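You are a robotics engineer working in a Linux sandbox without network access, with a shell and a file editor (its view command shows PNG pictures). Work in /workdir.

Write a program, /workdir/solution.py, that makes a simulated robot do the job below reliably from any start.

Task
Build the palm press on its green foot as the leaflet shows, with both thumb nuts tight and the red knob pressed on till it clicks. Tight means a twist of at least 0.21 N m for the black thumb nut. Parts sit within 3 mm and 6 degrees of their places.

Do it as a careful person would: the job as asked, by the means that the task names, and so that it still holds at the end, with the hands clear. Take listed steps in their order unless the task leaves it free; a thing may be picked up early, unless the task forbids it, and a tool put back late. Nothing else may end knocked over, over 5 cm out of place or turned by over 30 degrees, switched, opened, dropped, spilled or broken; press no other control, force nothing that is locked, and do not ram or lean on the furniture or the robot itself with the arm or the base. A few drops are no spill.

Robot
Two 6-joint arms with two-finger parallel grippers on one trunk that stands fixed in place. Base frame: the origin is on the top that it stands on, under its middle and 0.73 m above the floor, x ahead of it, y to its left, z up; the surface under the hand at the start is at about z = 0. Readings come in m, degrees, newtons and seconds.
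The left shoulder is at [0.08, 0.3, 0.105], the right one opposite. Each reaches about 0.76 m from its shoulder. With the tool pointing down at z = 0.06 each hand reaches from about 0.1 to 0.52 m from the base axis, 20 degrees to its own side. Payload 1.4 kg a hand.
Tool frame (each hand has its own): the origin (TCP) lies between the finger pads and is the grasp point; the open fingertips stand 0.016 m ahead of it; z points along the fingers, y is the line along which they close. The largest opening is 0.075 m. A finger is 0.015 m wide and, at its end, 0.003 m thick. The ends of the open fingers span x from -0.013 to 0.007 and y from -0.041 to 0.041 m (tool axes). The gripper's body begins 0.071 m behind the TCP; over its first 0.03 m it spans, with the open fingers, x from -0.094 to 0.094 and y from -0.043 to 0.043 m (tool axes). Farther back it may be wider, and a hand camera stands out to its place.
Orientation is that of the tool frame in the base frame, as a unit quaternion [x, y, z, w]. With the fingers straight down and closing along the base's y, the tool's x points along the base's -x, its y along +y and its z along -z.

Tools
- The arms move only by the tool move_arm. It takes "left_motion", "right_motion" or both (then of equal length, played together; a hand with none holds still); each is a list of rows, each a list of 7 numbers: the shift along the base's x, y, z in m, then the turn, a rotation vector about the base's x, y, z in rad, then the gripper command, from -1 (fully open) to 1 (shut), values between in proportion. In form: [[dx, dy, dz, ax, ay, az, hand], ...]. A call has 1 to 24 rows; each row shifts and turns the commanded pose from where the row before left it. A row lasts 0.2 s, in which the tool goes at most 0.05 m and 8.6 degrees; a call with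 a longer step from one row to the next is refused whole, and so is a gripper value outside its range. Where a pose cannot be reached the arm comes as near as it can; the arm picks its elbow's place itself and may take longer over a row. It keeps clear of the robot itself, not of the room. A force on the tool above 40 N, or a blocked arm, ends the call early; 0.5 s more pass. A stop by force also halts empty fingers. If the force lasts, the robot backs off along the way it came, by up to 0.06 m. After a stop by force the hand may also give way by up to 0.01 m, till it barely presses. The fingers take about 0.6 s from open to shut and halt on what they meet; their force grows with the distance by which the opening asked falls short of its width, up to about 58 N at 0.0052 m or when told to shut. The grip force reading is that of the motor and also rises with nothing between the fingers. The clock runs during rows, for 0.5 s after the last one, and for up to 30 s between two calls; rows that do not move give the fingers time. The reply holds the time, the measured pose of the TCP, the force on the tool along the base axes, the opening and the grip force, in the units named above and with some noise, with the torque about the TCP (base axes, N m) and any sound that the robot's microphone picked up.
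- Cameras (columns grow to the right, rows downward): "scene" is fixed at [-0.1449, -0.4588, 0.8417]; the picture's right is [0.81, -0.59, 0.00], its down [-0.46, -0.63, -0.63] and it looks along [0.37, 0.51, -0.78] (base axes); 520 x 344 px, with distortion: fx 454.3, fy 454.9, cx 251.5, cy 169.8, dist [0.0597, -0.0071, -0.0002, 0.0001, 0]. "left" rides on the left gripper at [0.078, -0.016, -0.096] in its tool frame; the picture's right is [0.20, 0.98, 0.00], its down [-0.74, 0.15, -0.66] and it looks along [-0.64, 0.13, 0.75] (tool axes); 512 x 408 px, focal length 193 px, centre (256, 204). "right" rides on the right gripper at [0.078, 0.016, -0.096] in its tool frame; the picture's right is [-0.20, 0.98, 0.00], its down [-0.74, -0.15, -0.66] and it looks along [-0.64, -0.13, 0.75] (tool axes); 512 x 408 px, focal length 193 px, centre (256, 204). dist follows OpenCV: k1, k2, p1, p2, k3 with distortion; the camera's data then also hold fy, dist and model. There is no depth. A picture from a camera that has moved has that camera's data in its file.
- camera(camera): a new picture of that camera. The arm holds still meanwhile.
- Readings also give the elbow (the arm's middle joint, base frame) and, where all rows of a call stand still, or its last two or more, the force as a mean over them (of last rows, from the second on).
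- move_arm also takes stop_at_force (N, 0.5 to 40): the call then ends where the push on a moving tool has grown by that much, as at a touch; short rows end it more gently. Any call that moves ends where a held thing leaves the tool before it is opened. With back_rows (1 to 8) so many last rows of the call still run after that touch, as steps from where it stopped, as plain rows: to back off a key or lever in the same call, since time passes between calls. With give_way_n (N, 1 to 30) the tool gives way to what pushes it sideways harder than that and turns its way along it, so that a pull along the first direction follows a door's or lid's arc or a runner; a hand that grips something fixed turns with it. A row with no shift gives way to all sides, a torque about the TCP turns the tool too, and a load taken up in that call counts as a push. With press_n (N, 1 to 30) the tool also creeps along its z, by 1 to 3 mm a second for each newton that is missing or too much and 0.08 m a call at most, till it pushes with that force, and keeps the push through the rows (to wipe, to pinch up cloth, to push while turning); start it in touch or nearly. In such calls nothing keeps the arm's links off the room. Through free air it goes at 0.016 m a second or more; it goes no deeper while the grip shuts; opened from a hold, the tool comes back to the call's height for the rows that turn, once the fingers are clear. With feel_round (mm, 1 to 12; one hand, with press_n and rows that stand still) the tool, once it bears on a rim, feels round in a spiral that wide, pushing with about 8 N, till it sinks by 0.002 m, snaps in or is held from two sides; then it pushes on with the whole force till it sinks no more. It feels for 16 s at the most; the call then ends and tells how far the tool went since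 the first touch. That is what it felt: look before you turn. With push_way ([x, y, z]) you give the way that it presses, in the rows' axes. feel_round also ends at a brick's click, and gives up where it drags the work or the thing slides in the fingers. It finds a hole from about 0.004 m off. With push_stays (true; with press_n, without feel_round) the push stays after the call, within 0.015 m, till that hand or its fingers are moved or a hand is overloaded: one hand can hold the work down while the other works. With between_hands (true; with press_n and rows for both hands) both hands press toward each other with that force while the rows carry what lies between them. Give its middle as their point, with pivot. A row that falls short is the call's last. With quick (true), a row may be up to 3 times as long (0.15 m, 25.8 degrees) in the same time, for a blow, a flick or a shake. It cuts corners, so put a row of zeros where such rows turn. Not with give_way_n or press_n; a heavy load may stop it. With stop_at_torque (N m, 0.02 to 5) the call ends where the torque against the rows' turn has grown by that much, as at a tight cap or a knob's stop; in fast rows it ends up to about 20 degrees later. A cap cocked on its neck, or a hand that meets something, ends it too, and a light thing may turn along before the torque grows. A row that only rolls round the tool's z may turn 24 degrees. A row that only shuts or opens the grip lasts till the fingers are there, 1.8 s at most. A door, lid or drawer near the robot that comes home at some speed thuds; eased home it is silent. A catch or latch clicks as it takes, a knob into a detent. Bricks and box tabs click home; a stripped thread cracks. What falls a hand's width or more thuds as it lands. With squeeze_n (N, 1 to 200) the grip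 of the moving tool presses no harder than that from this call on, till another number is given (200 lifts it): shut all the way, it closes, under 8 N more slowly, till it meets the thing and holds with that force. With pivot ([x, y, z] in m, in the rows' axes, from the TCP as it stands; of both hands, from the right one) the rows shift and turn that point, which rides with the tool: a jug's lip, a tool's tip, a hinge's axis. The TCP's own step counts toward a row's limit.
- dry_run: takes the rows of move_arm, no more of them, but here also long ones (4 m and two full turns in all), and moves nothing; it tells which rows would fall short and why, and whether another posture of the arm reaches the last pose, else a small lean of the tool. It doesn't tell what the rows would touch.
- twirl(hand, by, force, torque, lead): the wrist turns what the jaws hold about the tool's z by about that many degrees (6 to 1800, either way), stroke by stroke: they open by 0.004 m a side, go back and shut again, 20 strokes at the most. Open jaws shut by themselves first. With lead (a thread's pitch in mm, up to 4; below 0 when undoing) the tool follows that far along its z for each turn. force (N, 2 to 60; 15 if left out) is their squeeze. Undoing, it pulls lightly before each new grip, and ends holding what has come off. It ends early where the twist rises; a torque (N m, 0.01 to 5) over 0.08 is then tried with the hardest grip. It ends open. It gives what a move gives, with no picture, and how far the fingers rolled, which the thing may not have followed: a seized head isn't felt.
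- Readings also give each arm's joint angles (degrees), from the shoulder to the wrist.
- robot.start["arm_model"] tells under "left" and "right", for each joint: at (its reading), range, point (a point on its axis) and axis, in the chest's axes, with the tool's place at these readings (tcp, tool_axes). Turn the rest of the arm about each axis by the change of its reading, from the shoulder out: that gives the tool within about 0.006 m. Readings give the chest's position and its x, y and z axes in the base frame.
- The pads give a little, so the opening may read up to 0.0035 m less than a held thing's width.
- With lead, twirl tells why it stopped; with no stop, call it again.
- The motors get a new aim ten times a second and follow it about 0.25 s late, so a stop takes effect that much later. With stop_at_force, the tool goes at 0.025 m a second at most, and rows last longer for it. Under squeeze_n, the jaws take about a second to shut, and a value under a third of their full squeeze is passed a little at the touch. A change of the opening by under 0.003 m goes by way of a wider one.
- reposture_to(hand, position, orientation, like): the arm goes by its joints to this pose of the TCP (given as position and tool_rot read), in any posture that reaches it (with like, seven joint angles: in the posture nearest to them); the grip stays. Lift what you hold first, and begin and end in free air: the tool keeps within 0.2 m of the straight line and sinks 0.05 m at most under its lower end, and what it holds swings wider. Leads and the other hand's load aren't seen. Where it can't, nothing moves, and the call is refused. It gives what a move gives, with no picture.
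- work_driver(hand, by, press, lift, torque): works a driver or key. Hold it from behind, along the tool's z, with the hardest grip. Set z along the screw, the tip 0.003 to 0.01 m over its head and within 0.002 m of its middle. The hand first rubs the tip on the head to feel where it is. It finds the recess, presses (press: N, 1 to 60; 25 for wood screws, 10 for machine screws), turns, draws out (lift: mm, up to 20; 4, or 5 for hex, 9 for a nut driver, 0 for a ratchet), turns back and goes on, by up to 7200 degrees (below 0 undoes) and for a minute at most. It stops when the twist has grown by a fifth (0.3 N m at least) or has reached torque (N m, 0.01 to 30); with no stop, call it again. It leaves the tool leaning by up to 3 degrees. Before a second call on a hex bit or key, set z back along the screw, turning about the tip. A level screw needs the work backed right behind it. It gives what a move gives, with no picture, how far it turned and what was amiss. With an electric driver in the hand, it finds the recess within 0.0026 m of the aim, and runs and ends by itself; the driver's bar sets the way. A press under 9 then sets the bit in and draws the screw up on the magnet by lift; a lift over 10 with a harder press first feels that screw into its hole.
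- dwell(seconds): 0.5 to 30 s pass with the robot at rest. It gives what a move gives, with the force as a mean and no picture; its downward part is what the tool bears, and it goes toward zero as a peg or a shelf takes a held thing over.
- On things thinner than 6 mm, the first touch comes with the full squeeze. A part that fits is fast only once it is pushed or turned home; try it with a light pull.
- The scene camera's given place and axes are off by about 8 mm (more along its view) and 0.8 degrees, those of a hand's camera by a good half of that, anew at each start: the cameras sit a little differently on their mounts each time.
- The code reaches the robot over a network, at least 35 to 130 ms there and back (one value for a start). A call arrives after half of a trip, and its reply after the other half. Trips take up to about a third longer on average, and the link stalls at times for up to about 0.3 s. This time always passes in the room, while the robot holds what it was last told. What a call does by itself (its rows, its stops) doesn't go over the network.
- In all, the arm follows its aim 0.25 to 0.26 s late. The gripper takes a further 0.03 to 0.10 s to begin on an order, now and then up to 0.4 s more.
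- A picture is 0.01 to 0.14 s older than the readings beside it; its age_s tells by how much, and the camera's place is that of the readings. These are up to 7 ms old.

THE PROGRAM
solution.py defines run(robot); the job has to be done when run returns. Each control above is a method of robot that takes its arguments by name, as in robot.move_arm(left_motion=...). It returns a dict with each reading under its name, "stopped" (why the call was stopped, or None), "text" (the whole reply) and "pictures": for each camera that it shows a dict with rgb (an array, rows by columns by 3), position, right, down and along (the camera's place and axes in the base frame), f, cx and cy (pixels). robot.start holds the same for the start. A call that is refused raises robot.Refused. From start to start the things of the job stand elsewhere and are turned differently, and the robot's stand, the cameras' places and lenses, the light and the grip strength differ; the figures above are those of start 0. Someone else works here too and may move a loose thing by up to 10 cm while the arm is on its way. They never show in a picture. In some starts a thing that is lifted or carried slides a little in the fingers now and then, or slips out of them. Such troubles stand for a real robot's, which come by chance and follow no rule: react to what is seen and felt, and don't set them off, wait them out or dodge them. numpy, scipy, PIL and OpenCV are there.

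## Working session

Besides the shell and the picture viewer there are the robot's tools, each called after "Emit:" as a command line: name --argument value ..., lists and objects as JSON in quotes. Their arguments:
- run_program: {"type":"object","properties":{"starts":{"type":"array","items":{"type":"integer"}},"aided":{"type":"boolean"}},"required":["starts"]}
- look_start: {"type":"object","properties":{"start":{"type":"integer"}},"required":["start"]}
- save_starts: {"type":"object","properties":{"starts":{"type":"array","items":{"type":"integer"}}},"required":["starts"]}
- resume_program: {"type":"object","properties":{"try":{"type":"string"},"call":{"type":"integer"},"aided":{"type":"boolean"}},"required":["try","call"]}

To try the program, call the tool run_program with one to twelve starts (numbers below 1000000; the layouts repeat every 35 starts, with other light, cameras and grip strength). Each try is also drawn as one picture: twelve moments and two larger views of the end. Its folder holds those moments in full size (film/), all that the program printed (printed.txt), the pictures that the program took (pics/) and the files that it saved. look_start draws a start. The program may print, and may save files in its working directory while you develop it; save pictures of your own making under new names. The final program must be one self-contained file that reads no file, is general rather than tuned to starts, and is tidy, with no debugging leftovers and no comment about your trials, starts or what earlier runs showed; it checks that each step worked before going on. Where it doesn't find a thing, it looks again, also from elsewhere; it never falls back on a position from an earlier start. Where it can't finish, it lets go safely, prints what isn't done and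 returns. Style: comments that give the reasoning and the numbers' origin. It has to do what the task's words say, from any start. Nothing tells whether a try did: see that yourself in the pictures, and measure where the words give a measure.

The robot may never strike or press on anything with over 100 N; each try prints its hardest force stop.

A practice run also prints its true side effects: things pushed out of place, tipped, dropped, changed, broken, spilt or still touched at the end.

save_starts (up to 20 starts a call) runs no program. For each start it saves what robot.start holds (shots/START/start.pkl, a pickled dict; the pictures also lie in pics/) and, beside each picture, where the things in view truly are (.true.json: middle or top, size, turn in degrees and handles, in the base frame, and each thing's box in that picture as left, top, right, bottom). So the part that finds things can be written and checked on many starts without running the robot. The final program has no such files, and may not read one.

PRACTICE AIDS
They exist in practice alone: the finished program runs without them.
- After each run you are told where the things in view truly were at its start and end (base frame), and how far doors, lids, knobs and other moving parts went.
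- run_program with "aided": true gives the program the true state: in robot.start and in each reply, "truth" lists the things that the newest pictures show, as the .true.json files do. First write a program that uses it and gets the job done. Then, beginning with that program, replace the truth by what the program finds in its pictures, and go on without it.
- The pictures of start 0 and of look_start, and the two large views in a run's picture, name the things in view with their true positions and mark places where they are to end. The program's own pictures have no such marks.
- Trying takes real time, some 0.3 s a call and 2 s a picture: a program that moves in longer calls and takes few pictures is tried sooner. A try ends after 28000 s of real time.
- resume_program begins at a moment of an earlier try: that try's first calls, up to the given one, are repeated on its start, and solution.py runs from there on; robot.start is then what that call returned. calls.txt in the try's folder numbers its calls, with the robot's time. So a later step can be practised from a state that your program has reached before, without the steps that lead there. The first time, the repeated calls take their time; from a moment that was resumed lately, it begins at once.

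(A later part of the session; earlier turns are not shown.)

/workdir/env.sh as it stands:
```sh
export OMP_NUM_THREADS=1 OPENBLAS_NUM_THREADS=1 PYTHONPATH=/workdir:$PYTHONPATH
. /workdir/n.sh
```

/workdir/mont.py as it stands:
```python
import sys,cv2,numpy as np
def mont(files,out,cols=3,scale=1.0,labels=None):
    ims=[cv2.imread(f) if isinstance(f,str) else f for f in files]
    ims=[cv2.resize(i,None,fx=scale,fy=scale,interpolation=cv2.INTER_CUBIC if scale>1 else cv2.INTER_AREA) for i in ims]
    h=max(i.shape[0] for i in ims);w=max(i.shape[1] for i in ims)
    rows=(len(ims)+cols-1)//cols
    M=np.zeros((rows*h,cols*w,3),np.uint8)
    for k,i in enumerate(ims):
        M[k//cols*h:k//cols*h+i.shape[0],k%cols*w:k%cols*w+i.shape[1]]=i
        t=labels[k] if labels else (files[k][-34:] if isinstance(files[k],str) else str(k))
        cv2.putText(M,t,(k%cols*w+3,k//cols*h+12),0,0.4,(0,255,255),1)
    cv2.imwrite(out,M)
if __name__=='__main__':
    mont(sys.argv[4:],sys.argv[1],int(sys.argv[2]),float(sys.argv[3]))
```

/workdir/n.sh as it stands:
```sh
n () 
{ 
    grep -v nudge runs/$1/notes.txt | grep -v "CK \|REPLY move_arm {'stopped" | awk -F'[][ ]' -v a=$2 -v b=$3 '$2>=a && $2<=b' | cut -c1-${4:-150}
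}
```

```bash
cd /workdir && cat src/f_search.py; sed -n 150,339p src/d_vision.py
```

```text
# ---------------------------------------------------------------- finding things

def mosaics(views, plan, heights, in_the_way=()):
    """The views' tones laid onto level planes and averaged, steep and near views first.

    Only what truly lies in a plane comes out sharp in it. Tall pieces in the way are left out.
    """
    sums = np.zeros((len(heights), *plan.places.shape[:2], 4), np.float32)
    for view in views:
        rows, columns = np.indices(view.clear.shape)
        rays = np.dstack([columns - view.centre[0], rows - view.centre[1], view.focus + 0 * rows])
        steep = np.maximum(-rays @ view.frame[2, :3] / norm(rays), 0)
        clear = view.clear > view.outline_mask(in_the_way)
        weight = (clear * steep ** 4 / view.eye[2] ** 2).astype(np.float32)
        weighted = cv2.merge([tone * weight for tone in view.tones()] + [weight])
        lens = np.array([[view.focus, 0, view.centre[0]], [0, view.focus, view.centre[1]], UP])
        for total, height in zip(sums, heights):
            cells = [[0, plan.cell, plan.least[0]], [plan.cell, 0, plan.least[1]], height * UP, UP]
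            total += cv2.warpPerspective(weighted, lens @ inverse(view.frame)[:3] @ cells,
                                         total.shape[1::-1],
                                         flags=cv2.INTER_LINEAR | cv2.WARP_INVERSE_MAP)
    return np.moveaxis(sums[..., :3] / (sums[..., 3:] + 1e-3), -1, 1)


def footprint(thing, cell):
    """A thing near the origin as it is seen from high above: white on black, rows along x."""
    half = int(norm(carry(thing.frame, thing.hull)[:, :2]).max() / cell) + 4
    image = np.zeros((2 * half + 1,) * 2, np.uint8)
    for points in thing.pieces():
        sixteenths = np.rint(16 * (points[:, 1::-1] / cell + half)).astype(np.int32)
        cv2.fillConvexPoly(image, cv2.convexHull(sixteenths), 255, shift=4)
    if thing.kind in ("sleeve", "nut") and thing.looks_round:  # the bore is their clearest mark
        image[np.hypot(*(np.indices(image.shape) - half)) * cell < thing.solids[-1].radius] = 0
    return image


def sightings(thing, tones, plan, free):
    """The likeliest poses, by outline and colour, of a thing that is given resting at the origin."""
    field = edge_field(np.dstack(tones) * (70, 140, 210), False)  # hues vary less than brightness
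    colour = COLOURS[LOOKS[thing.kind][0]](*tones)
    headings, scores = DEG * np.arange(0, 360, 360 if thing.looks_round else 6), []
    for heading in headings:
        inside = footprint(Thing(thing.kind, spun(pose(), heading) @ thing.frame), plan.cell)
        outline = edge_field(inside[..., None], False)
        along = sum(cv2.filter2D(field[..., i], -1, outline[..., i]) for i in (0, 1))
        scores.append(along / norm(outline).sum() * mean_under(colour, inside) * free)
    scores = np.array(scores)
    for _ in range(10):
        heading, *cell = np.unravel_index(scores.argmax(), scores.shape)
        place = plan.places[tuple(cell)]
        yield scores.max(), spun(pose([*place, 0]), headings[heading]) @ thing.frame
        scores[(np.cos(headings - headings[heading]) > 0.9)[:, None, None]
               & (norm(plan.places - place) < 15 * MM)] = 0


def leaflet_fronts(shares, plan):
    """For each column of the plan, the x at which the bench gives way to a leaflet."""
    paper = mean_under(shares, np.ones((3, 3))) > 0.5
    paper[plan.places[..., 0] < 0.35] = False  # nearer, what is pale is robot or kit
    paper[-1] = True
    # The median passes over steel parts, which are as pale as paper but narrow.
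    fronts = plan.places[paper.argmax(0), 0, 0]
    fronts = median_filter(fronts, int(0.15 / plan.cell), mode="nearest")
    return minimum_filter1d(fronts, int(0.03 / plan.cell))


def best_views(thing, views, others):
    """The five nearest views that show most of a thing."""
    def shows_most(view):
        return len(visible_edges(view, thing, others)[0]) > len(unhidden_edges(view, thing)[0]) / 2

    return sorted(filter(shows_most, views), key=lambda view: norm(view.eye - thing.place))[:5]


class Bench:
    """The foot, the parts, and all else that the hands have to keep clear of."""

    def __init__(self, views, foot):
        self.foot = foot
        self.parts = [Thing(kind) for kind in (*LOOKS, "sleeve", "nut")]
        self.fixed = [Thing("robot", pose())]
        self.plan = plan = Plan((-0.06, -0.9), (0.66, 0.7), 2 * MM)
        paper, wood = (COLOURS[name](*mosaics(views, plan, [0])[0]) for name in ("paper", "wood"))
        self.fronts = leaflet_fronts(paper, plan)
        walled = paper[abs(plan.places[:, 0, 0] - 0.25) < 0.1].mean(0) > 0.4
        self.wall = plan.places[0, walled & (plan.places[0, :, 1] < -0.42), 1].max(initial=-0.9)
        # Wooden holders: their holes are closed, then all that is as narrow as a part is dropped.
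        wood = (wood > 0.5).astype(np.uint8)
        for change, size in ((cv2.MORPH_CLOSE, 22 * MM), (cv2.MORPH_OPEN, 45 * MM)):
            wood = cv2.morphologyEx(wood, change, np.ones((int(size / plan.cell) | 1,) * 2))
        self.to_holders = plan.cell * np.minimum(cv2.distanceTransform(1 - wood, cv2.DIST_L2, 5), 1000)

    def things(self, *but):
        return [thing for thing in (self.foot, *self.parts)
                if thing.frame is not None and thing not in but]

    def loose(self):
        return [part for part in self.parts if part.frame is not None and not part.fitted]

    def missing(self):
        return [part for part in self.parts if part.frame is None]

    def distance(self, points, *but):
        """How far points are from everything but the named things; beyond 5 cm only roughly."""
        cells = np.rint((points[:, :2] - self.plan.least) / self.plan.cell).astype(int)
        rows, columns = np.clip(cells, 0, np.array(self.plan.places.shape[:2]) - 1).T
        x, y, z = points.T
        gaps = [0.89 * (self.fronts[columns] - x) + 0.45 * z,  # a leaflet leans back by 27 degrees
                y - self.wall - 55 * MM,  # the joints' motors stand out sideways
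                np.hypot(self.to_holders[rows, columns], np.maximum(z - 38 * MM, 0)),
                2 * z,  # the bench's height is known best, so half the gap to it will do
                *(thing.distance(points) for thing in self.fixed)]
        gaps = np.min(gaps, axis=0)
        for thing in self.things(*but):
            near = norm(points - thing.place) < thing.reach + 0.05
            if near.any():
                gaps[near] = np.minimum(gaps[near], thing.distance(points[near]))
        return gaps

    def free_cells(self, plan, height, *but):
        points = np.insert(plan.places.reshape(-1, 2), 2, height, axis=1)
        return (self.distance(points, *but) > 3 * MM).reshape(plan.places.shape[:2]).astype(np.uint8)

    def stopovers(self, part, arms, tilts):
        """Poses for a part on the most open spots that are handy for the arms."""
        plan = Plan((-0.05, -0.7), (0.6, 0.7), 5 * MM)
        low, high = (plan.cell * cv2.distanceTransform(self.free_cells(plan, height, part),
                                                       cv2.DIST_L2, 5) for height in (0.005, 0.07))
        scores = np.minimum(low, 0.06) + np.minimum(high, 0.12)  # the hand is wider at the top
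        scores[low < norm(part.hull[:, :2]).max() + 12 * MM] = -np.inf
        x, y = plan.places[..., 0], plan.places[..., 1] - self.foot.place[1]
        scores[(x < 0.1) | (y > 0.22) | (y < -0.32)] = -np.inf  # keep to the kit's own area
        # An arm is freest from 0.22 to 0.38 m off its base.
        strains = [np.maximum(abs(norm(plan.places - arm.base[:2]) - 0.3) - 0.08, 0) for arm in arms]
        frames = []
        for strain in strains + [np.mean(strains, axis=0)]:
            handy = scores - 0.4 * strain
            if np.isfinite(handy.max()):
                spot = plan.places.reshape(-1, 2)[handy.argmax()]
                scores[norm(plan.places - spot) < 0.04] = -np.inf
                headings = DEG * np.arange(0, 360, 15)
                # Laid in line with an arm, a round part can be tipped up by the wrist.
                if tilts[0] > 45 and part.kind != "bridge":
                    way = min((spot - arm.base[:2] for arm in arms), key=norm)
                    headings = np.arctan2(*way[::-1]) + DEG * np.array([0, 15, -15, 180, 165, 195])
                frames += [part.resting([*spot, 0], turn(heading * UP) @ turn([0, tilt * DEG, 0]))
                           for heading in headings for tilt in {*tilts, *np.negative(tilts)}]
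        return frames

    def likely_places(self, views, fallen):
        """Sightings of the missing kinds. They stand on the bench, or have fallen and may then
        lie in any way, also on the foot.
        """
        plan = Plan((-0.03, self.foot.place[1] - 0.5), (0.6, self.foot.place[1] + 0.4), 2 * MM)
        floors = {0: self.free_cells(plan, 5 * MM)}
        if fallen:
            floors[18 * MM] = self.free_cells(plan, 27 * MM) & (
                self.free_cells(plan, 5 * MM, self.foot) > floors[0])
        guesses, heights = [], []
        for kind, floor in itertools.product(sorted({part.kind for part in self.missing()}), floors):
            for tilt in LOOKS[kind][1] if fallen else [0]:
                thing = Thing(kind)
                thing.frame = thing.resting(floor * UP, turn([tilt * DEG, 0, 0]))
                guesses.append((thing, floors[floor]))
                heights.append(floor + LOOKS[kind][1][tilt] * MM)
        tall = [points for thing in self.things() for points in thing.pieces()
                if points[:, 2].max() > 0.05]
        return [(score, Thing(guess.kind, frame))
                for (guess, free), tones in zip(guesses, mosaics(views, plan, heights, tall))
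                for score, frame in sightings(guess, tones, plan, free) if score > 0.1]

    def find_missing(self, views, fallen):
        """Give each missing part the best pose that the views bear out, or else a hint."""
        hinted = [(0.4, Thing(part.kind, frame)) for part in self.missing() for frame in part.hints]
        known, checked = self.things(), []
        for score, thing in hinted + self.likely_places(views, fallen):
            thing.frame, met = locate_resting(thing, best_views(thing, views, known), 7 * MM, known)
            checked.append((score * met, met, thing))
        for score, met, thing in sorted(checked, key=lambda each: -each[0]):
            part = next((part for part in self.missing() if part.kind == thing.kind), None)
            if part and all(norm((other.middle - thing.middle)[:2]) > 18 * MM
                            for other in self.loose()):
                note('sighted', part.kind, thing.middle, thing.frame[2, 2], met, score / (met + 1e-9)) if met > thing.least_met and score > 0.062 or not part.hints else None  #DBG
                # Outline, colour and edges together give chance likenesses 0.055 at most.
                if met > thing.least_met and score > 0.062:
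                    if fallen:
                        thing.frame, _ = locate_tumbled(thing, best_views(thing, views, known),
                                                        7 * MM, known)
                    part.frame, part.tumbled = thing.frame, fallen
                part.hints = part.hints or [thing.frame]


    seen = carry(inverse(camera), points)
    slopes = np.c_[normals, -(normals * seen[:, :2]).sum(1) / seen[:, 2]]
    slopes *= view.focus / seen[:, 2:]
    slopes = np.c_[-slopes, np.cross(slopes, seen)]
    return slopes.T @ (slopes * weights[:, None]), slopes.T @ (weights * offsets), support


def fit_camera(view, image, edges, start, spreads, reaches):
    """Move a camera from its start pose, held there by the spreads, till the edges match.

    Returns the pose, the information that the picture alone gives, and the points' weights.
    """
    camera, hold = start, np.diag(1 / np.square(spreads))
    for reach in reaches:
        information, pull, support = edge_equations(view, image, camera, *edges, reach)
        camera = camera @ step(np.linalg.solve(information + hold,
                                               pull + hold @ step_between(camera, start)))
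    return camera, information, support


def refine(thing, views, spreads, others, about):
    """Move a thing till its edges match; the spreads hold it back, about a frame in the room."""
    start, images = thing.frame, [view.smooth() for view in views]
    hold = step_outside(inverse(about) @ start)
    hold = hold.T @ np.diag(1 / np.square(spreads)) @ hold
    for reach in (3, 2, 2, 2):
        total, pulls = hold.copy(), hold @ step_between(thing.frame, start)
        for view, image in zip(views, images):
            information, pull, _ = edge_equations(view, image, view.frame,
                                                  *visible_edges(view, thing, others), reach, thing.wire)
            # A step of the thing acts like the opposite step of the camera.
            like = -step_outside(inverse(view.frame) @ thing.frame)
            total, pulls = total + like.T @ information @ like, pulls + like.T @ pull
        thing.frame = thing.frame @ step(np.linalg.solve(total, pulls))


def edge_field(rgb, wire):
    """Each pixel's edge direction as a doubled angle, scaled by how it stands out nearby."""
    slopes = np.atleast_3d(cv2.GaussianBlur(rgb.astype(np.float32), (0, 0), 0.8))
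    if wire:  # a thin line shows in the slope of the slope
        slopes = np.dstack(np.gradient(slopes, axis=(0, 1)))
    down, right = np.gradient(slopes, axis=(0, 1))
    strength = (down ** 2 + right ** 2).sum(2)
    # Grain leaves slopes of about 1.5 grey levels a pixel.
    usual = (strength + cv2.GaussianBlur(strength, (0, 0), 2.5)) + 1.5 ** 2
    return np.dstack([(right ** 2 - down ** 2).sum(2), 2 * (right * down).sum(2)]) / usual[..., None]


def edge_scores(thing, views, frames, others):
    """For each of some nearby poses, the share of a thing's edges that the views bear out."""
    moves = np.array(frames) @ inverse(thing.frame)
    axes, shifts = moves[:, :3, :3].transpose(0, 2, 1), moves[:, None, :3, 3]
    scores, count = np.zeros(len(moves)), 10  # so that a handful of points can't score high
    for view in views:
        points, tangents = unhidden_edges(view, thing, others)
        if view.shows(points).any():
            pixels, normals = normals_of(view, view.frame, points @ axes + shifts, tangents @ axes)
            left, top = corner = np.maximum(pixels.min((0, 1)) - 8, 0).astype(int)
            right, bottom = (pixels.max((0, 1)) + 8).astype(int)
            crop = np.s_[top:bottom, left:right]
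            field = np.dstack([edge_field(view.rgb[crop], thing.wire), view.clear[crop]])
            (cos, sin, shown), (x, y) = sample(field, pixels - corner).T, normals.T
            scores += (shown * (cos * (x * x - y * y) + sin * 2 * x * y)).sum(0)
            count += shown.sum(0)
    return scores / count


def colour_share(thing, views):
    """How much of a thing's outline is filled with its own colour."""
    masks = [view.outline_mask(thing.pieces()) * view.clear for view in views]
    filled = sum((mask * view.colour(LOOKS[thing.kind][0])).sum() for mask, view in zip(masks, views))
    return filled / (np.sum(masks) + 1)


def spread_out(frame, about, *choices):
    """A pose moved in all the ways that lists of shifts and turns about a frame combine to."""
    sixes = np.array(list(itertools.product(*choices)), float)
    moves = np.tile(np.eye(4), (len(sixes), 1, 1))
    moves[:, :3, 3], moves[:, :3, :3] = sixes[:, :3], Rotation.from_rotvec(sixes[:, 3:]).as_matrix()
    return about @ moves @ inverse(about) @ frame


def locate(thing, views, frames, spreads, others=(), about=None):
    """The best of some poses for a thing, refined, and the share of its edges that are met.

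    A pose some millimetres from the expected one has to be better by a sixth to win. Edges
    count only together with the right colour, as an empty seat has much the same ones.
    """
    moved = Thing(thing.kind, thing.frame)
    ends = np.c_[thing.hull[::20], np.ones(len(thing.hull[::20]))].T
    off = np.square((frames - thing.frame) @ ends).sum(1).mean(1)
    liking, best = 6 + np.exp(-off / (4 * MM) ** 2), -np.inf
    for angle in DEG * np.arange(0, 360, 45 if thing.wire else 360):  # where the wire begins
        scores = liking * edge_scores(thing, views, spun(frames, angle), others)
        if scores.max() > best:
            best, moved.frame = scores.max(), spun(frames[scores.argmax()], angle)
    refine(moved, views, spreads, others, pose(moved.middle) if about is None else about)
    back = thing.wire * np.arctan2(*(inverse(moved.frame) @ thing.frame)[1::-1, 0])
    met = edge_scores(moved, views, [moved.frame], others)[0]
    return spun(moved.frame, back), met * ramp(colour_share(moved, views), 0.05, 0.25)


def both_ways(most, pitch):
    count = int(most / pitch)
    return pitch * np.arange(-count, count + 1)


def locate_resting(thing, views, within, others=()):
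    """Locate a thing that keeps its height and tilt; it may have shifted and turned a little."""
    shifts = both_ways(within, 1.3 * MM)
    turns = [0] if thing.looks_round else both_ways(within, 2 * MM) / thing.reach
    frames = spread_out(thing.frame, pose(thing.middle), shifts, shifts, [0], [0], [0], turns)
    return locate(thing, views, frames, [3 * MM, 3 * MM, 0.3 * MM, 0.1 * DEG, 0.1 * DEG, 10 * DEG],
                  others)


def cup_votes(die, views):
    """How many more views show the die's cup where it is thought to be than at its other end.

    In the cup the brightness varies by over a tenth, on the flat end by a fiftieth.
    """
    votes = 0
    for view, (height, way) in itertools.product(views, ((die.height, 1), (0, -1))):
        face = carry(die.frame, np.vstack([circle_points(0, 0, height, radius * MM)[:, :3]
                                           for radius in (3, 6, 9)]))
        sight = view.eye - face.mean(0)
        if way * die.frame[:3, 2] @ sight > 0.4 * norm(sight) and view.shows(face).all():
            votes += way * np.sign(sample(view.tones()[0], view.project(face)[None]).std() - 0.07)
    return votes


def locate_tumbled(thing, views, within, others):
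    """Like locate_resting, but a part with much the same outline both ways may be upside down."""
    def evidence(frame, met):
        moved = Thing(thing.kind, frame)
        if thing.kind == "die":
            return 10 * cup_votes(moved, views)
        return (met - 0.2) * sum(len(visible_edges(view, moved, others)[0]) for view in views)

    found = locate_resting(thing, views, within, others)
    if thing.kind in ("die", "nut", "bridge"):
        other = locate_resting(Thing(thing.kind, thing.upended(thing.frame)), views, within, others)
        if evidence(*other) > evidence(*found) + 5:  # edge points beyond what chance meets
            return other
    return found


def locate_held(part, view, tool, others):
    """Locate a part in the fingers. They centre it along y, but it may slide down, and the
    bridge's weight may also swing it.
    """
    pads = tool @ pose(PAD)
    level = pads @ pose(axes=turn([0, np.arctan2(-tool[2, 0], -tool[2, 2]), 0]))
    swings = both_ways(25 * DEG, 2 * MM / part.reach) if part.kind == "bridge" else [0]
    frames = spread_out(part.frame, level, both_ways(4 * MM, 1.2 * MM), [0],
                        MM * np.arange(-3, 34, 1.5), [0], swings, [0])
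    spreads = [1.5 * MM, 0.3 * MM, 1.5 * MM, 0.3 * DEG, DEG, 0.3 * DEG]
    return locate(part, [view], frames, spreads, others, pads)


def best_shift(evidence, mask, reach):
    """The shift in pixels that lays a mask over the most evidence, which is signed."""
    padded = np.pad(evidence.astype(np.float32), reach)
    scores = cv2.matchTemplate(padded, mask.astype(np.float32), cv2.TM_CCORR)
    return np.array(cv2.minMaxLoc(scores)[3]) - reach


class Plan:
    """A top-down grid over the bench; rows run along x, columns along y."""

    def __init__(self, least, most, cell):
        self.least, self.cell = np.array(least), cell
        self.places = np.stack(np.meshgrid(*(np.arange(a, b, cell) for a, b in zip(least, most)),
                                           indexing="ij"), -1)

    def pixels(self, view, height):
        return view.project(np.dstack([self.places, np.full(self.places.shape[:2], height)]))

    def offsets(self, reach):
        """The x and y of the cells of a square kernel."""
        count = int(np.ceil(reach / self.cell))
        return self.cell * np.mgrid[-count:count + 1, -count:count + 1]


def mean_under(image, kernel):
    kernel = kernel.astype(np.float32)
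    return cv2.filter2D(image.astype(np.float32), -1, kernel / kernel.sum(),
                        borderType=cv2.BORDER_CONSTANT)
```

```bash
cd /workdir && . ./env.sh && cat ed.py off.py | head -70; ls runs | tail -20; grep -n "TROUBLE\|grasp \|CK " runs/032_start71/notes.txt | cut -c1-170 | head -70
```

```text
def sub(f,a,b):
    import glob; f=glob.glob('/workdir/src/'+f+'*')[0]
    s=open(f).read(); assert s.count(a)==1,(f,a,s.count(a)); open(f,'w').write(s.replace(a,b))
import pickle,json,sys,time,glob
sys.tracebacklimit=-3
import sol_dev
from sol_dev import *
from mont import mont
KIND={'brass nest die':'die','spacer sleeve':'sleeve','green press bridge':'bridge','return spring':'spring','steel ram':'ram','black thumb nut':'nut','red palm knob':'knob'}
class Fake:
    def __init__(s,start): s.start=start
    def __reduce__(s): return (str,('robot',))
def load(d,upto=None):
    """replay a log: arms, views (with .truth, .call), truth list"""
    L=pickle.load(open(d+'/log.pkl','rb'))[:upto]
    R=Fake(L[0][2]); arms={n:Arm(R,n) for n in ('left','right')}; views=[]; truth={}
    for i,(n,k,r) in enumerate(L):
        if isinstance(r,str): continue
        for t in r.get('truth') or []: truth[t['name'],tuple(t['centre'])]=t
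        if n=='move_arm':
            for a in arms.values():
                if a.name+'_motion' in k:
                    T=chain(a.base,a.aim)[0]
                    for row in k[a.name+'_motion']: T=pose(T[:3,3]+row[:3],turn(row[3:6])@T[:3,:3])
                    a.aim=unchain(a.base,T); a.take_reading(r)
        elif n=='reposture_to':
            a=arms[k['hand']]; a.aim=unchain(a.base,pose(k['position'],Rotation.from_quat(k['orientation']).as_matrix())); a.take_reading(r)
        elif n=='camera' and k['camera'] in arms:
            v=View(arms[k['camera']],r['pictures'][k['camera']]); v.truth=r.get('truth'); v.call=i; views.append(v)
    return list(arms.values()),views,list(truth.values())
def draw(v,things,col=(0,255,255),S=1,im=None,frame=None,others=()):
    if im is None: im=cv2.resize(v.rgb[...,::-1],None,fx=S,fy=S,interpolation=cv2.INTER_CUBIC)
    for t in things:
        p,_=visible_edges(v,t,others)
        for u in v.project(p,frame): 
            x,y=np.rint((u+.5)*S-.5).astype(int)
            if 0<=x<im.shape[1] and 0<=y<im.shape[0]: im[y,x]=col
    return im
def to_room(foot,truth,true_foot=None):
    h=np.array([t for t in truth if t['name']=='ram holder'][0]['centre'])+(-.1,.215,0); h[2]=0
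    if abs(h[1]-foot.place[1])>0.04: h[:2]=.28,.06
    return foot.frame@inverse(pose(h,turn(90*DEG*UP)))
def ck(run,call=None):
    import os
    fs=sorted(glob.glob('runs/%s/ck*.pkl'%run),key=lambda f:int(f.split('ck')[-1][:-4]))
    if call is not None: fs=[f for f in fs if int(f.split('ck')[-1][:-4])<=call]
    return pickle.load(open(fs[-1],'rb'))
def log(run): return pickle.load(open('runs/%s/log.pkl'%run,'rb'))
def replay(run,upto=None):
    """views of a run with its own calibration; job of the last checkpoint; truth->room"""
    job,_=ck(run,upto); arms,views,truth=load('runs/'+run,upto)
    for a,b in zip(arms,job.arms): a.errors,a.bench_colour=b.errors,b.bench_colour
    for v in views: v.follow_calibration()
    return job,views,to_room(job.bench.foot,truth)
def zoom(v,point,half=40,S=4,things=()):
    u=np.rint(v.project(point)).astype(int); im=draw(v,things,S=S)
    im=cv2.copyMakeBorder(im,*[half*S]*4,cv2.BORDER_CONSTANT)
    return np.ascontiguousarray(im[max(u[1],0)*S:(max(u[1],0)+2*half)*S,max(u[0],0)*S:(max(u[0],0)+2*half)*S])
def renew(b):
    """bring an old checkpoint's things up to the present classes"""
    b.fixed=[Thing("robot",pose())]
    for t in [b.foot,*b.parts]:
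        n=Thing(t.kind,t.frame); n.fitted=t.fitted; t.__dict__.update(n.__dict__)
    return b
031_start44
031_start55
031_start56
031_start57
031_start58
031_start60
031_start66
032_start70
032_start71
032_start72
032_start73
032_start74
032_start75
032_start76
032_start77
032_start78
032_start79
032_start80
032_start81
033_start79
24:[90 132s] CK surveyed
25:[90 132s] grasp die 0.711 left [ 0.  0. 23.] 20.000 True
36:[106 182s] TROUBLE forced drop
38:[110 188s] CK trouble
61:[189 341s] TROUBLE the left arm has no clear way
62:[191 346s] CK trouble
67:[204 365s] grasp die 0.001 right [4.  0.  9.6] 180.000 [ 0.269 -0.203  0.013]
76:[218 417s] TROUBLE the die was missed by the fingers
77:[221 421s] CK trouble
93:[284 543s] grasp sleeve 0.969 right [ 0.  0. 50.] -10.000 [ 0.12  -0.085  0.   ]
105:[307 602s] grasp die 0.621 right [ 0.  0. 23.] 30.000 True
109:[314 623s] TROUBLE the die is not where it was expected
110:[316 626s] CK trouble
116:[335 660s] grasp die 0.638 right [ 0.  0. 23.] 30.000 True
121:[344 693s] TROUBLE the die is not where it was expected
122:[346 695s] CK trouble
130:[373 747s] TROUBLE left arm: out of reach
131:[375 750s] CK trouble
136:[391 774s] grasp die 0.626 left [ 0.  0. 23.] 30.000 True
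140:[398 803s] TROUBLE the die is not where it was expected
141:[400 806s] CK trouble
146:[413 827s] grasp die 0.302 right [-0.  0. 23.] 40.000 True
149:[416 851s] grasp sleeve 0.969 right [ 0.  0. 50.] -10.000 [ 0.26  -0.205  0.   ]
161:[439 906s] grasp die 0.620 left [-0.  0. 23.] 40.000 True
166:[448 931s] TROUBLE the die is not where it was expected
167:[450 934s] CK trouble
172:[463 955s] grasp die 0.583 right [-0.  0. 23.] 40.000 True
182:[478 997s] TROUBLE the die was missed by the fingers
183:[481 1001s] CK trouble
189:[498 1032s] grasp die 0.614 left [-0.  0. 23.] 40.000 True
193:[507 1062s] TROUBLE the die is not where it was expected
194:[509 1064s] CK trouble
217:[587 1216s] TROUBLE the left arm has no clear way
218:[589 1220s] CK trouble
225:[602 1240s] CK hopeless
226:[602 1240s] CK surveyed
227:[602 1240s] grasp sleeve 0.871 left [ 0.  0. 50.] -20.000 True
235:[618 1293s] CK hover sleeve
243:[626 1304s] CK done sleeve
244:[626 1304s] grasp sleeve 0.801 left [ 0.  0. 50.] -30.000 True
254:[644 1336s] CK hover sleeve
266:[656 1352s] CK done sleeve
267:[656 1352s] grasp bridge 0.813 left [ 0.  0. 16.] -10.000 True
283:[677 1384s] TROUBLE forced drop
285:[681 1389s] CK trouble
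291:[696 1413s] grasp bridge 0.678 right [25.  0. 16.] -20.000 True
301:[713 1464s] CK hover bridge
320:[732 1487s] CK done bridge
321:[732 1487s] grasp nut 0.971 left [ 0.  0. 15.] -10.000 True
331:[750 1512s] CK hover nut
341:[760 1522s] CK screw -0.050
342:[760 1522s] CK done nut
343:[760 1522s] grasp nut 0.953 left [ 0.  0. 15.] -10.000 True
355:[779 1543s] CK hover nut
368:[792 1558s] CK screw 0.050
369:[792 1558s] CK done nut
370:[792 1558s] grasp spring 0.530 right [-0.  0. 29.] -50.000 True
380:[810 1585s] CK hover spring
395:[824 1602s] CK done spring
396:[824 1602s] grasp ram 0.928 right [ 0.  0. 86.] -30.000 True
406:[838 1617s] TROUBLE forced drop
409:[842 1623s] CK trouble
437:[937 1878s] TROUBLE the left arm has no clear way
438:[939 1883s] CK trouble
461:[1016 2068s] TROUBLE the left arm has no clear way
462:[1018 2072s] CK trouble
485:[1095 2261s] TROUBLE the left arm has no clear way
486:[1097 2265s] CK trouble
493:[1120 2315s] TROUBLE left arm: out of reach
494:[1122 2318s] CK trouble
```

```bash
cd /workdir && . ./env.sh && sed -n '38,66p;409,440p' runs/032_start71/notes.txt | cut -c1-150; sed -n '494,2000p' runs/032_start71/notes.txt | grep "TROUBLE\|grasp \|CK \|sighted" | cut -c1-150 | head -30
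```

```text
[110 188s] CK trouble
[112 190s] travel left [0.178 0.177 0.14 ] safety 1.000 22 0 False
[117 198s] travel left [0.103 0.139 0.14 ] safety 1.000 11 0 False
[123 203s] travel left [0.279 0.179 0.14 ] safety 1.000 35 1 True
[129 222s] travel left [0.312 0.093 0.14 ] safety 1.000 26 0 False
[134 231s] travel left [0.139 0.173 0.14 ] safety 1.000 9 0 False
[139 236s] travel left [0.272 0.233 0.14 ] safety 1.000 33 1 False
[143 246s] travel left [0.32  0.313 0.375] safety 1.000 15 0 False
[146 257s] travel right [ 0.281 -0.051  0.14 ] safety 1.000 13 0 False
[150 262s] travel right [ 0.234 -0.21   0.19 ] safety 1.000 10 0 False
[154 266s] travel right [ 0.171 -0.065  0.14 ] safety 1.000 30 0 False
[159 282s] travel right [0.156 0.2   0.19 ] safety 1.000 23 0 False
[164 290s] travel right [0.164 0.059 0.14 ] safety 1.000 6 0 False
[168 293s] travel right [0.097 0.169 0.14 ] safety 1.000 31 0 False
[172 302s] travel right [ 0.319 -0.316  0.369] safety 1.000 27 0 False
[176 316s] travel left [0.095 0.056 0.14 ] safety 1.000 26 0 False
[183 324s] travel left [0.005 0.097 0.19 ] safety 0.622 14 2 True
[186 330s] travel left [0.148 0.088 0.14 ] safety 0.300 0 2 True
[187 339s] travel left [0.317 0.265 0.19 ] safety 0.300 0 2 True
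[188 340s] travel left [0.271 0.153 0.19 ] safety 0.300 0 2 True
[189 341s] travel left [0.35 0.28 0.14] safety 0.300 0 2 True
[189 341s] travel left [0.32  0.313 0.375] safety 0.300 0 2 True
[189 341s] PRINT the left arm has no clear way
[189 341s] TROUBLE the left arm has no clear way
[191 346s] CK trouble
[192 348s] travel left [0.247 0.111 0.14 ] safety 0.300 0 2 True
[194 349s] travel left [0.103 0.139 0.14 ] safety 1.000 6 0 False
[200 352s] travel left [0.279 0.179 0.14 ] safety 1.000 35 1 True
[204 365s] sighted die [0.234 0.109 0.031] 0.000 0.241 0.466
[842 1623s] CK trouble
[843 1623s] travel right [ 0.319 -0.316  0.369] safety 1.000 13 0 False
[846 1628s] travel left [0.216 0.185 0.19 ] safety 1.000 20 0 False
[851 1634s] travel left [0.08  0.136 0.14 ] safety 0.345 27 2 True
[856 1644s] travel left [0.328 0.127 0.14 ] safety 0.345 35 2 True
[859 1655s] sighted ram [0.286 0.037 0.049] 1.000 0.275 0.342
[861 1678s] travel left [0.109 0.186 0.19 ] safety 1.000 23 0 False
[866 1686s] travel left [0.105 0.138 0.14 ] safety 1.000 13 0 False
[871 1690s] travel left [0.339 0.148 0.14 ] safety 1.000 40 1 True
[877 1721s] travel left [0.291 0.306 0.19 ] safety 1.000 21 0 False
[882 1729s] travel left [0.139 0.173 0.14 ] safety 1.000 14 0 False
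[887 1735s] travel left [0.272 0.233 0.14 ] safety 1.000 35 1 False
[891 1745s] travel left [0.32  0.313 0.375] safety 1.000 15 0 False
[894 1764s] travel right [ 0.354 -0.018  0.14 ] safety 1.000 13 0 False
[898 1769s] travel right [ 0.234 -0.21   0.19 ] safety 1.000 9 0 False
[902 1773s] travel right [ 0.171 -0.065  0.14 ] safety 1.000 30 0 False
[907 1796s] travel right [0.156 0.2   0.19 ] safety 1.000 23 0 False
[912 1804s] travel right [0.164 0.059 0.14 ] safety 1.000 6 0 False
[916 1808s] travel right [0.097 0.169 0.14 ] safety 1.000 31 0 False
[920 1817s] travel right [ 0.319 -0.316  0.369] safety 1.000 27 0 False
[924 1842s] travel left [0.095 0.056 0.14 ] safety 1.000 26 0 False
[931 1851s] travel left [0.005 0.097 0.19 ] safety 0.623 15 2 True
[934 1857s] travel left [ 0.165 -0.085  0.14 ] safety 0.300 0 2 True
[935 1876s] travel left [0.317 0.265 0.19 ] safety 0.300 0 2 True
[936 1877s] travel left [0.418 0.121 0.14 ] safety 0.300 0 2 True
[937 1878s] travel left [0.35 0.28 0.14] safety 0.300 0 2 True
[937 1878s] travel left [0.32  0.313 0.375] safety 0.300 0 2 True
[937 1878s] PRINT the left arm has no clear way
[937 1878s] TROUBLE the left arm has no clear way
[939 1883s] CK trouble
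[941 1884s] travel left [0.109 0.186 0.19 ] safety 1.000 10 0 False
[945 1889s] travel left [0.105 0.138 0.14 ] safety 1.000 13 0 False
[1122 2318s] CK trouble
[1199 2502s] TROUBLE the left arm has no clear way
[1201 2506s] CK trouble
[1278 2691s] TROUBLE the left arm has no clear way
[1280 2696s] CK trouble
[1357 2880s] TROUBLE the left arm has no clear way
[1359 2884s] CK trouble
[1436 3067s] TROUBLE the left arm has no clear way
[1438 3072s] CK trouble
[1515 3252s] TROUBLE the left arm has no clear way
[1517 3257s] CK trouble
[1594 3443s] TROUBLE the left arm has no clear way
[1596 3448s] CK trouble
[1673 3635s] TROUBLE the left arm has no clear way
[1675 3639s] CK trouble
[1752 3820s] TROUBLE the left arm has no clear way
[1754 3825s] CK trouble
[1831 4014s] TROUBLE the left arm has no clear way
[1833 4019s] CK trouble
[1856 4068s] TROUBLE left arm: out of reach
[1858 4071s] CK trouble
[1935 4256s] TROUBLE the left arm has no clear way
[1937 4261s] CK trouble
[2014 4439s] TROUBLE the left arm has no clear way
[2016 4443s] CK trouble
[2093 4626s] TROUBLE the left arm has no clear way
[2095 4630s] CK trouble
[2172 4816s] TROUBLE the left arm has no clear way
[2174 4821s] CK trouble
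[2197 4869s] TROUBLE left arm: out of reach
```

```bash
cd /workdir && . ./env.sh && ls runs/032_start71 | grep -v "^ck" ; tail -c 1500 runs/032_start71/printed.txt; grep -n "def viewpoints" -A32 src/e_calibration.py
```

```text
calls.txt
dbg
film
film.png
log.pkl
notes.txt
pics
printed.txt
solution.py
163:def viewpoints(arm, target, count, allowed, avoid=(), lowest=0.175):
164-    """Joint angles, as unlike as can be, from which the camera has the target in full view."""
165-    bearing = np.arctan2(*(target - arm.base)[1::-1])
166-    options = []
167-    for roll, tilt, lean, height, column in itertools.product(
168-            DEG * np.arange(-90, 91, 30), DEG * np.array([5, 15, 25, 40]),
169-            DEG * np.array([-20, 0, 20]), (lowest, lowest + 0.05), (-0.45, 0, 0.45)):
170-        axes = hand_axes(bearing, tilt, lean) @ turn(roll * UP)
171-        camera = pose(height * UP, axes) @ arm.given_mount
172-        # The fingers fill the picture from just above its middle down; aim above them.
173-        ray = camera[:3, :3] @ [column, -0.6, 1]
174-        if ray[2] > -0.6 * norm(ray):
175-            continue
176-        spot = camera[:3, 3] + ray * (target[2] - camera[2, 3]) / ray[2]
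177-        tool = pose(target - spot + height * UP, axes)
178-        joints = arm.joints_for(tool)
179-        if spare_angle(joints) > DEG and allowed(arm, joints):
180-            options.append(joints)
181-    chosen = list(avoid) or options[:1]
182-    while options and len(chosen) < len(avoid) + count:
183-        # Roll spans three times the range of the other joints, so it is scaled down.
184-        gaps = norm((np.array(options)[:, None] - chosen) * (1, 1, 1, 1, 1, 0.4)).min(1)
185-        chosen.append(options.pop(int(gaps.argmax())))
186-    return sorted(chosen[len(avoid):], key=lambda joints: joints[5])
187-
188-
```

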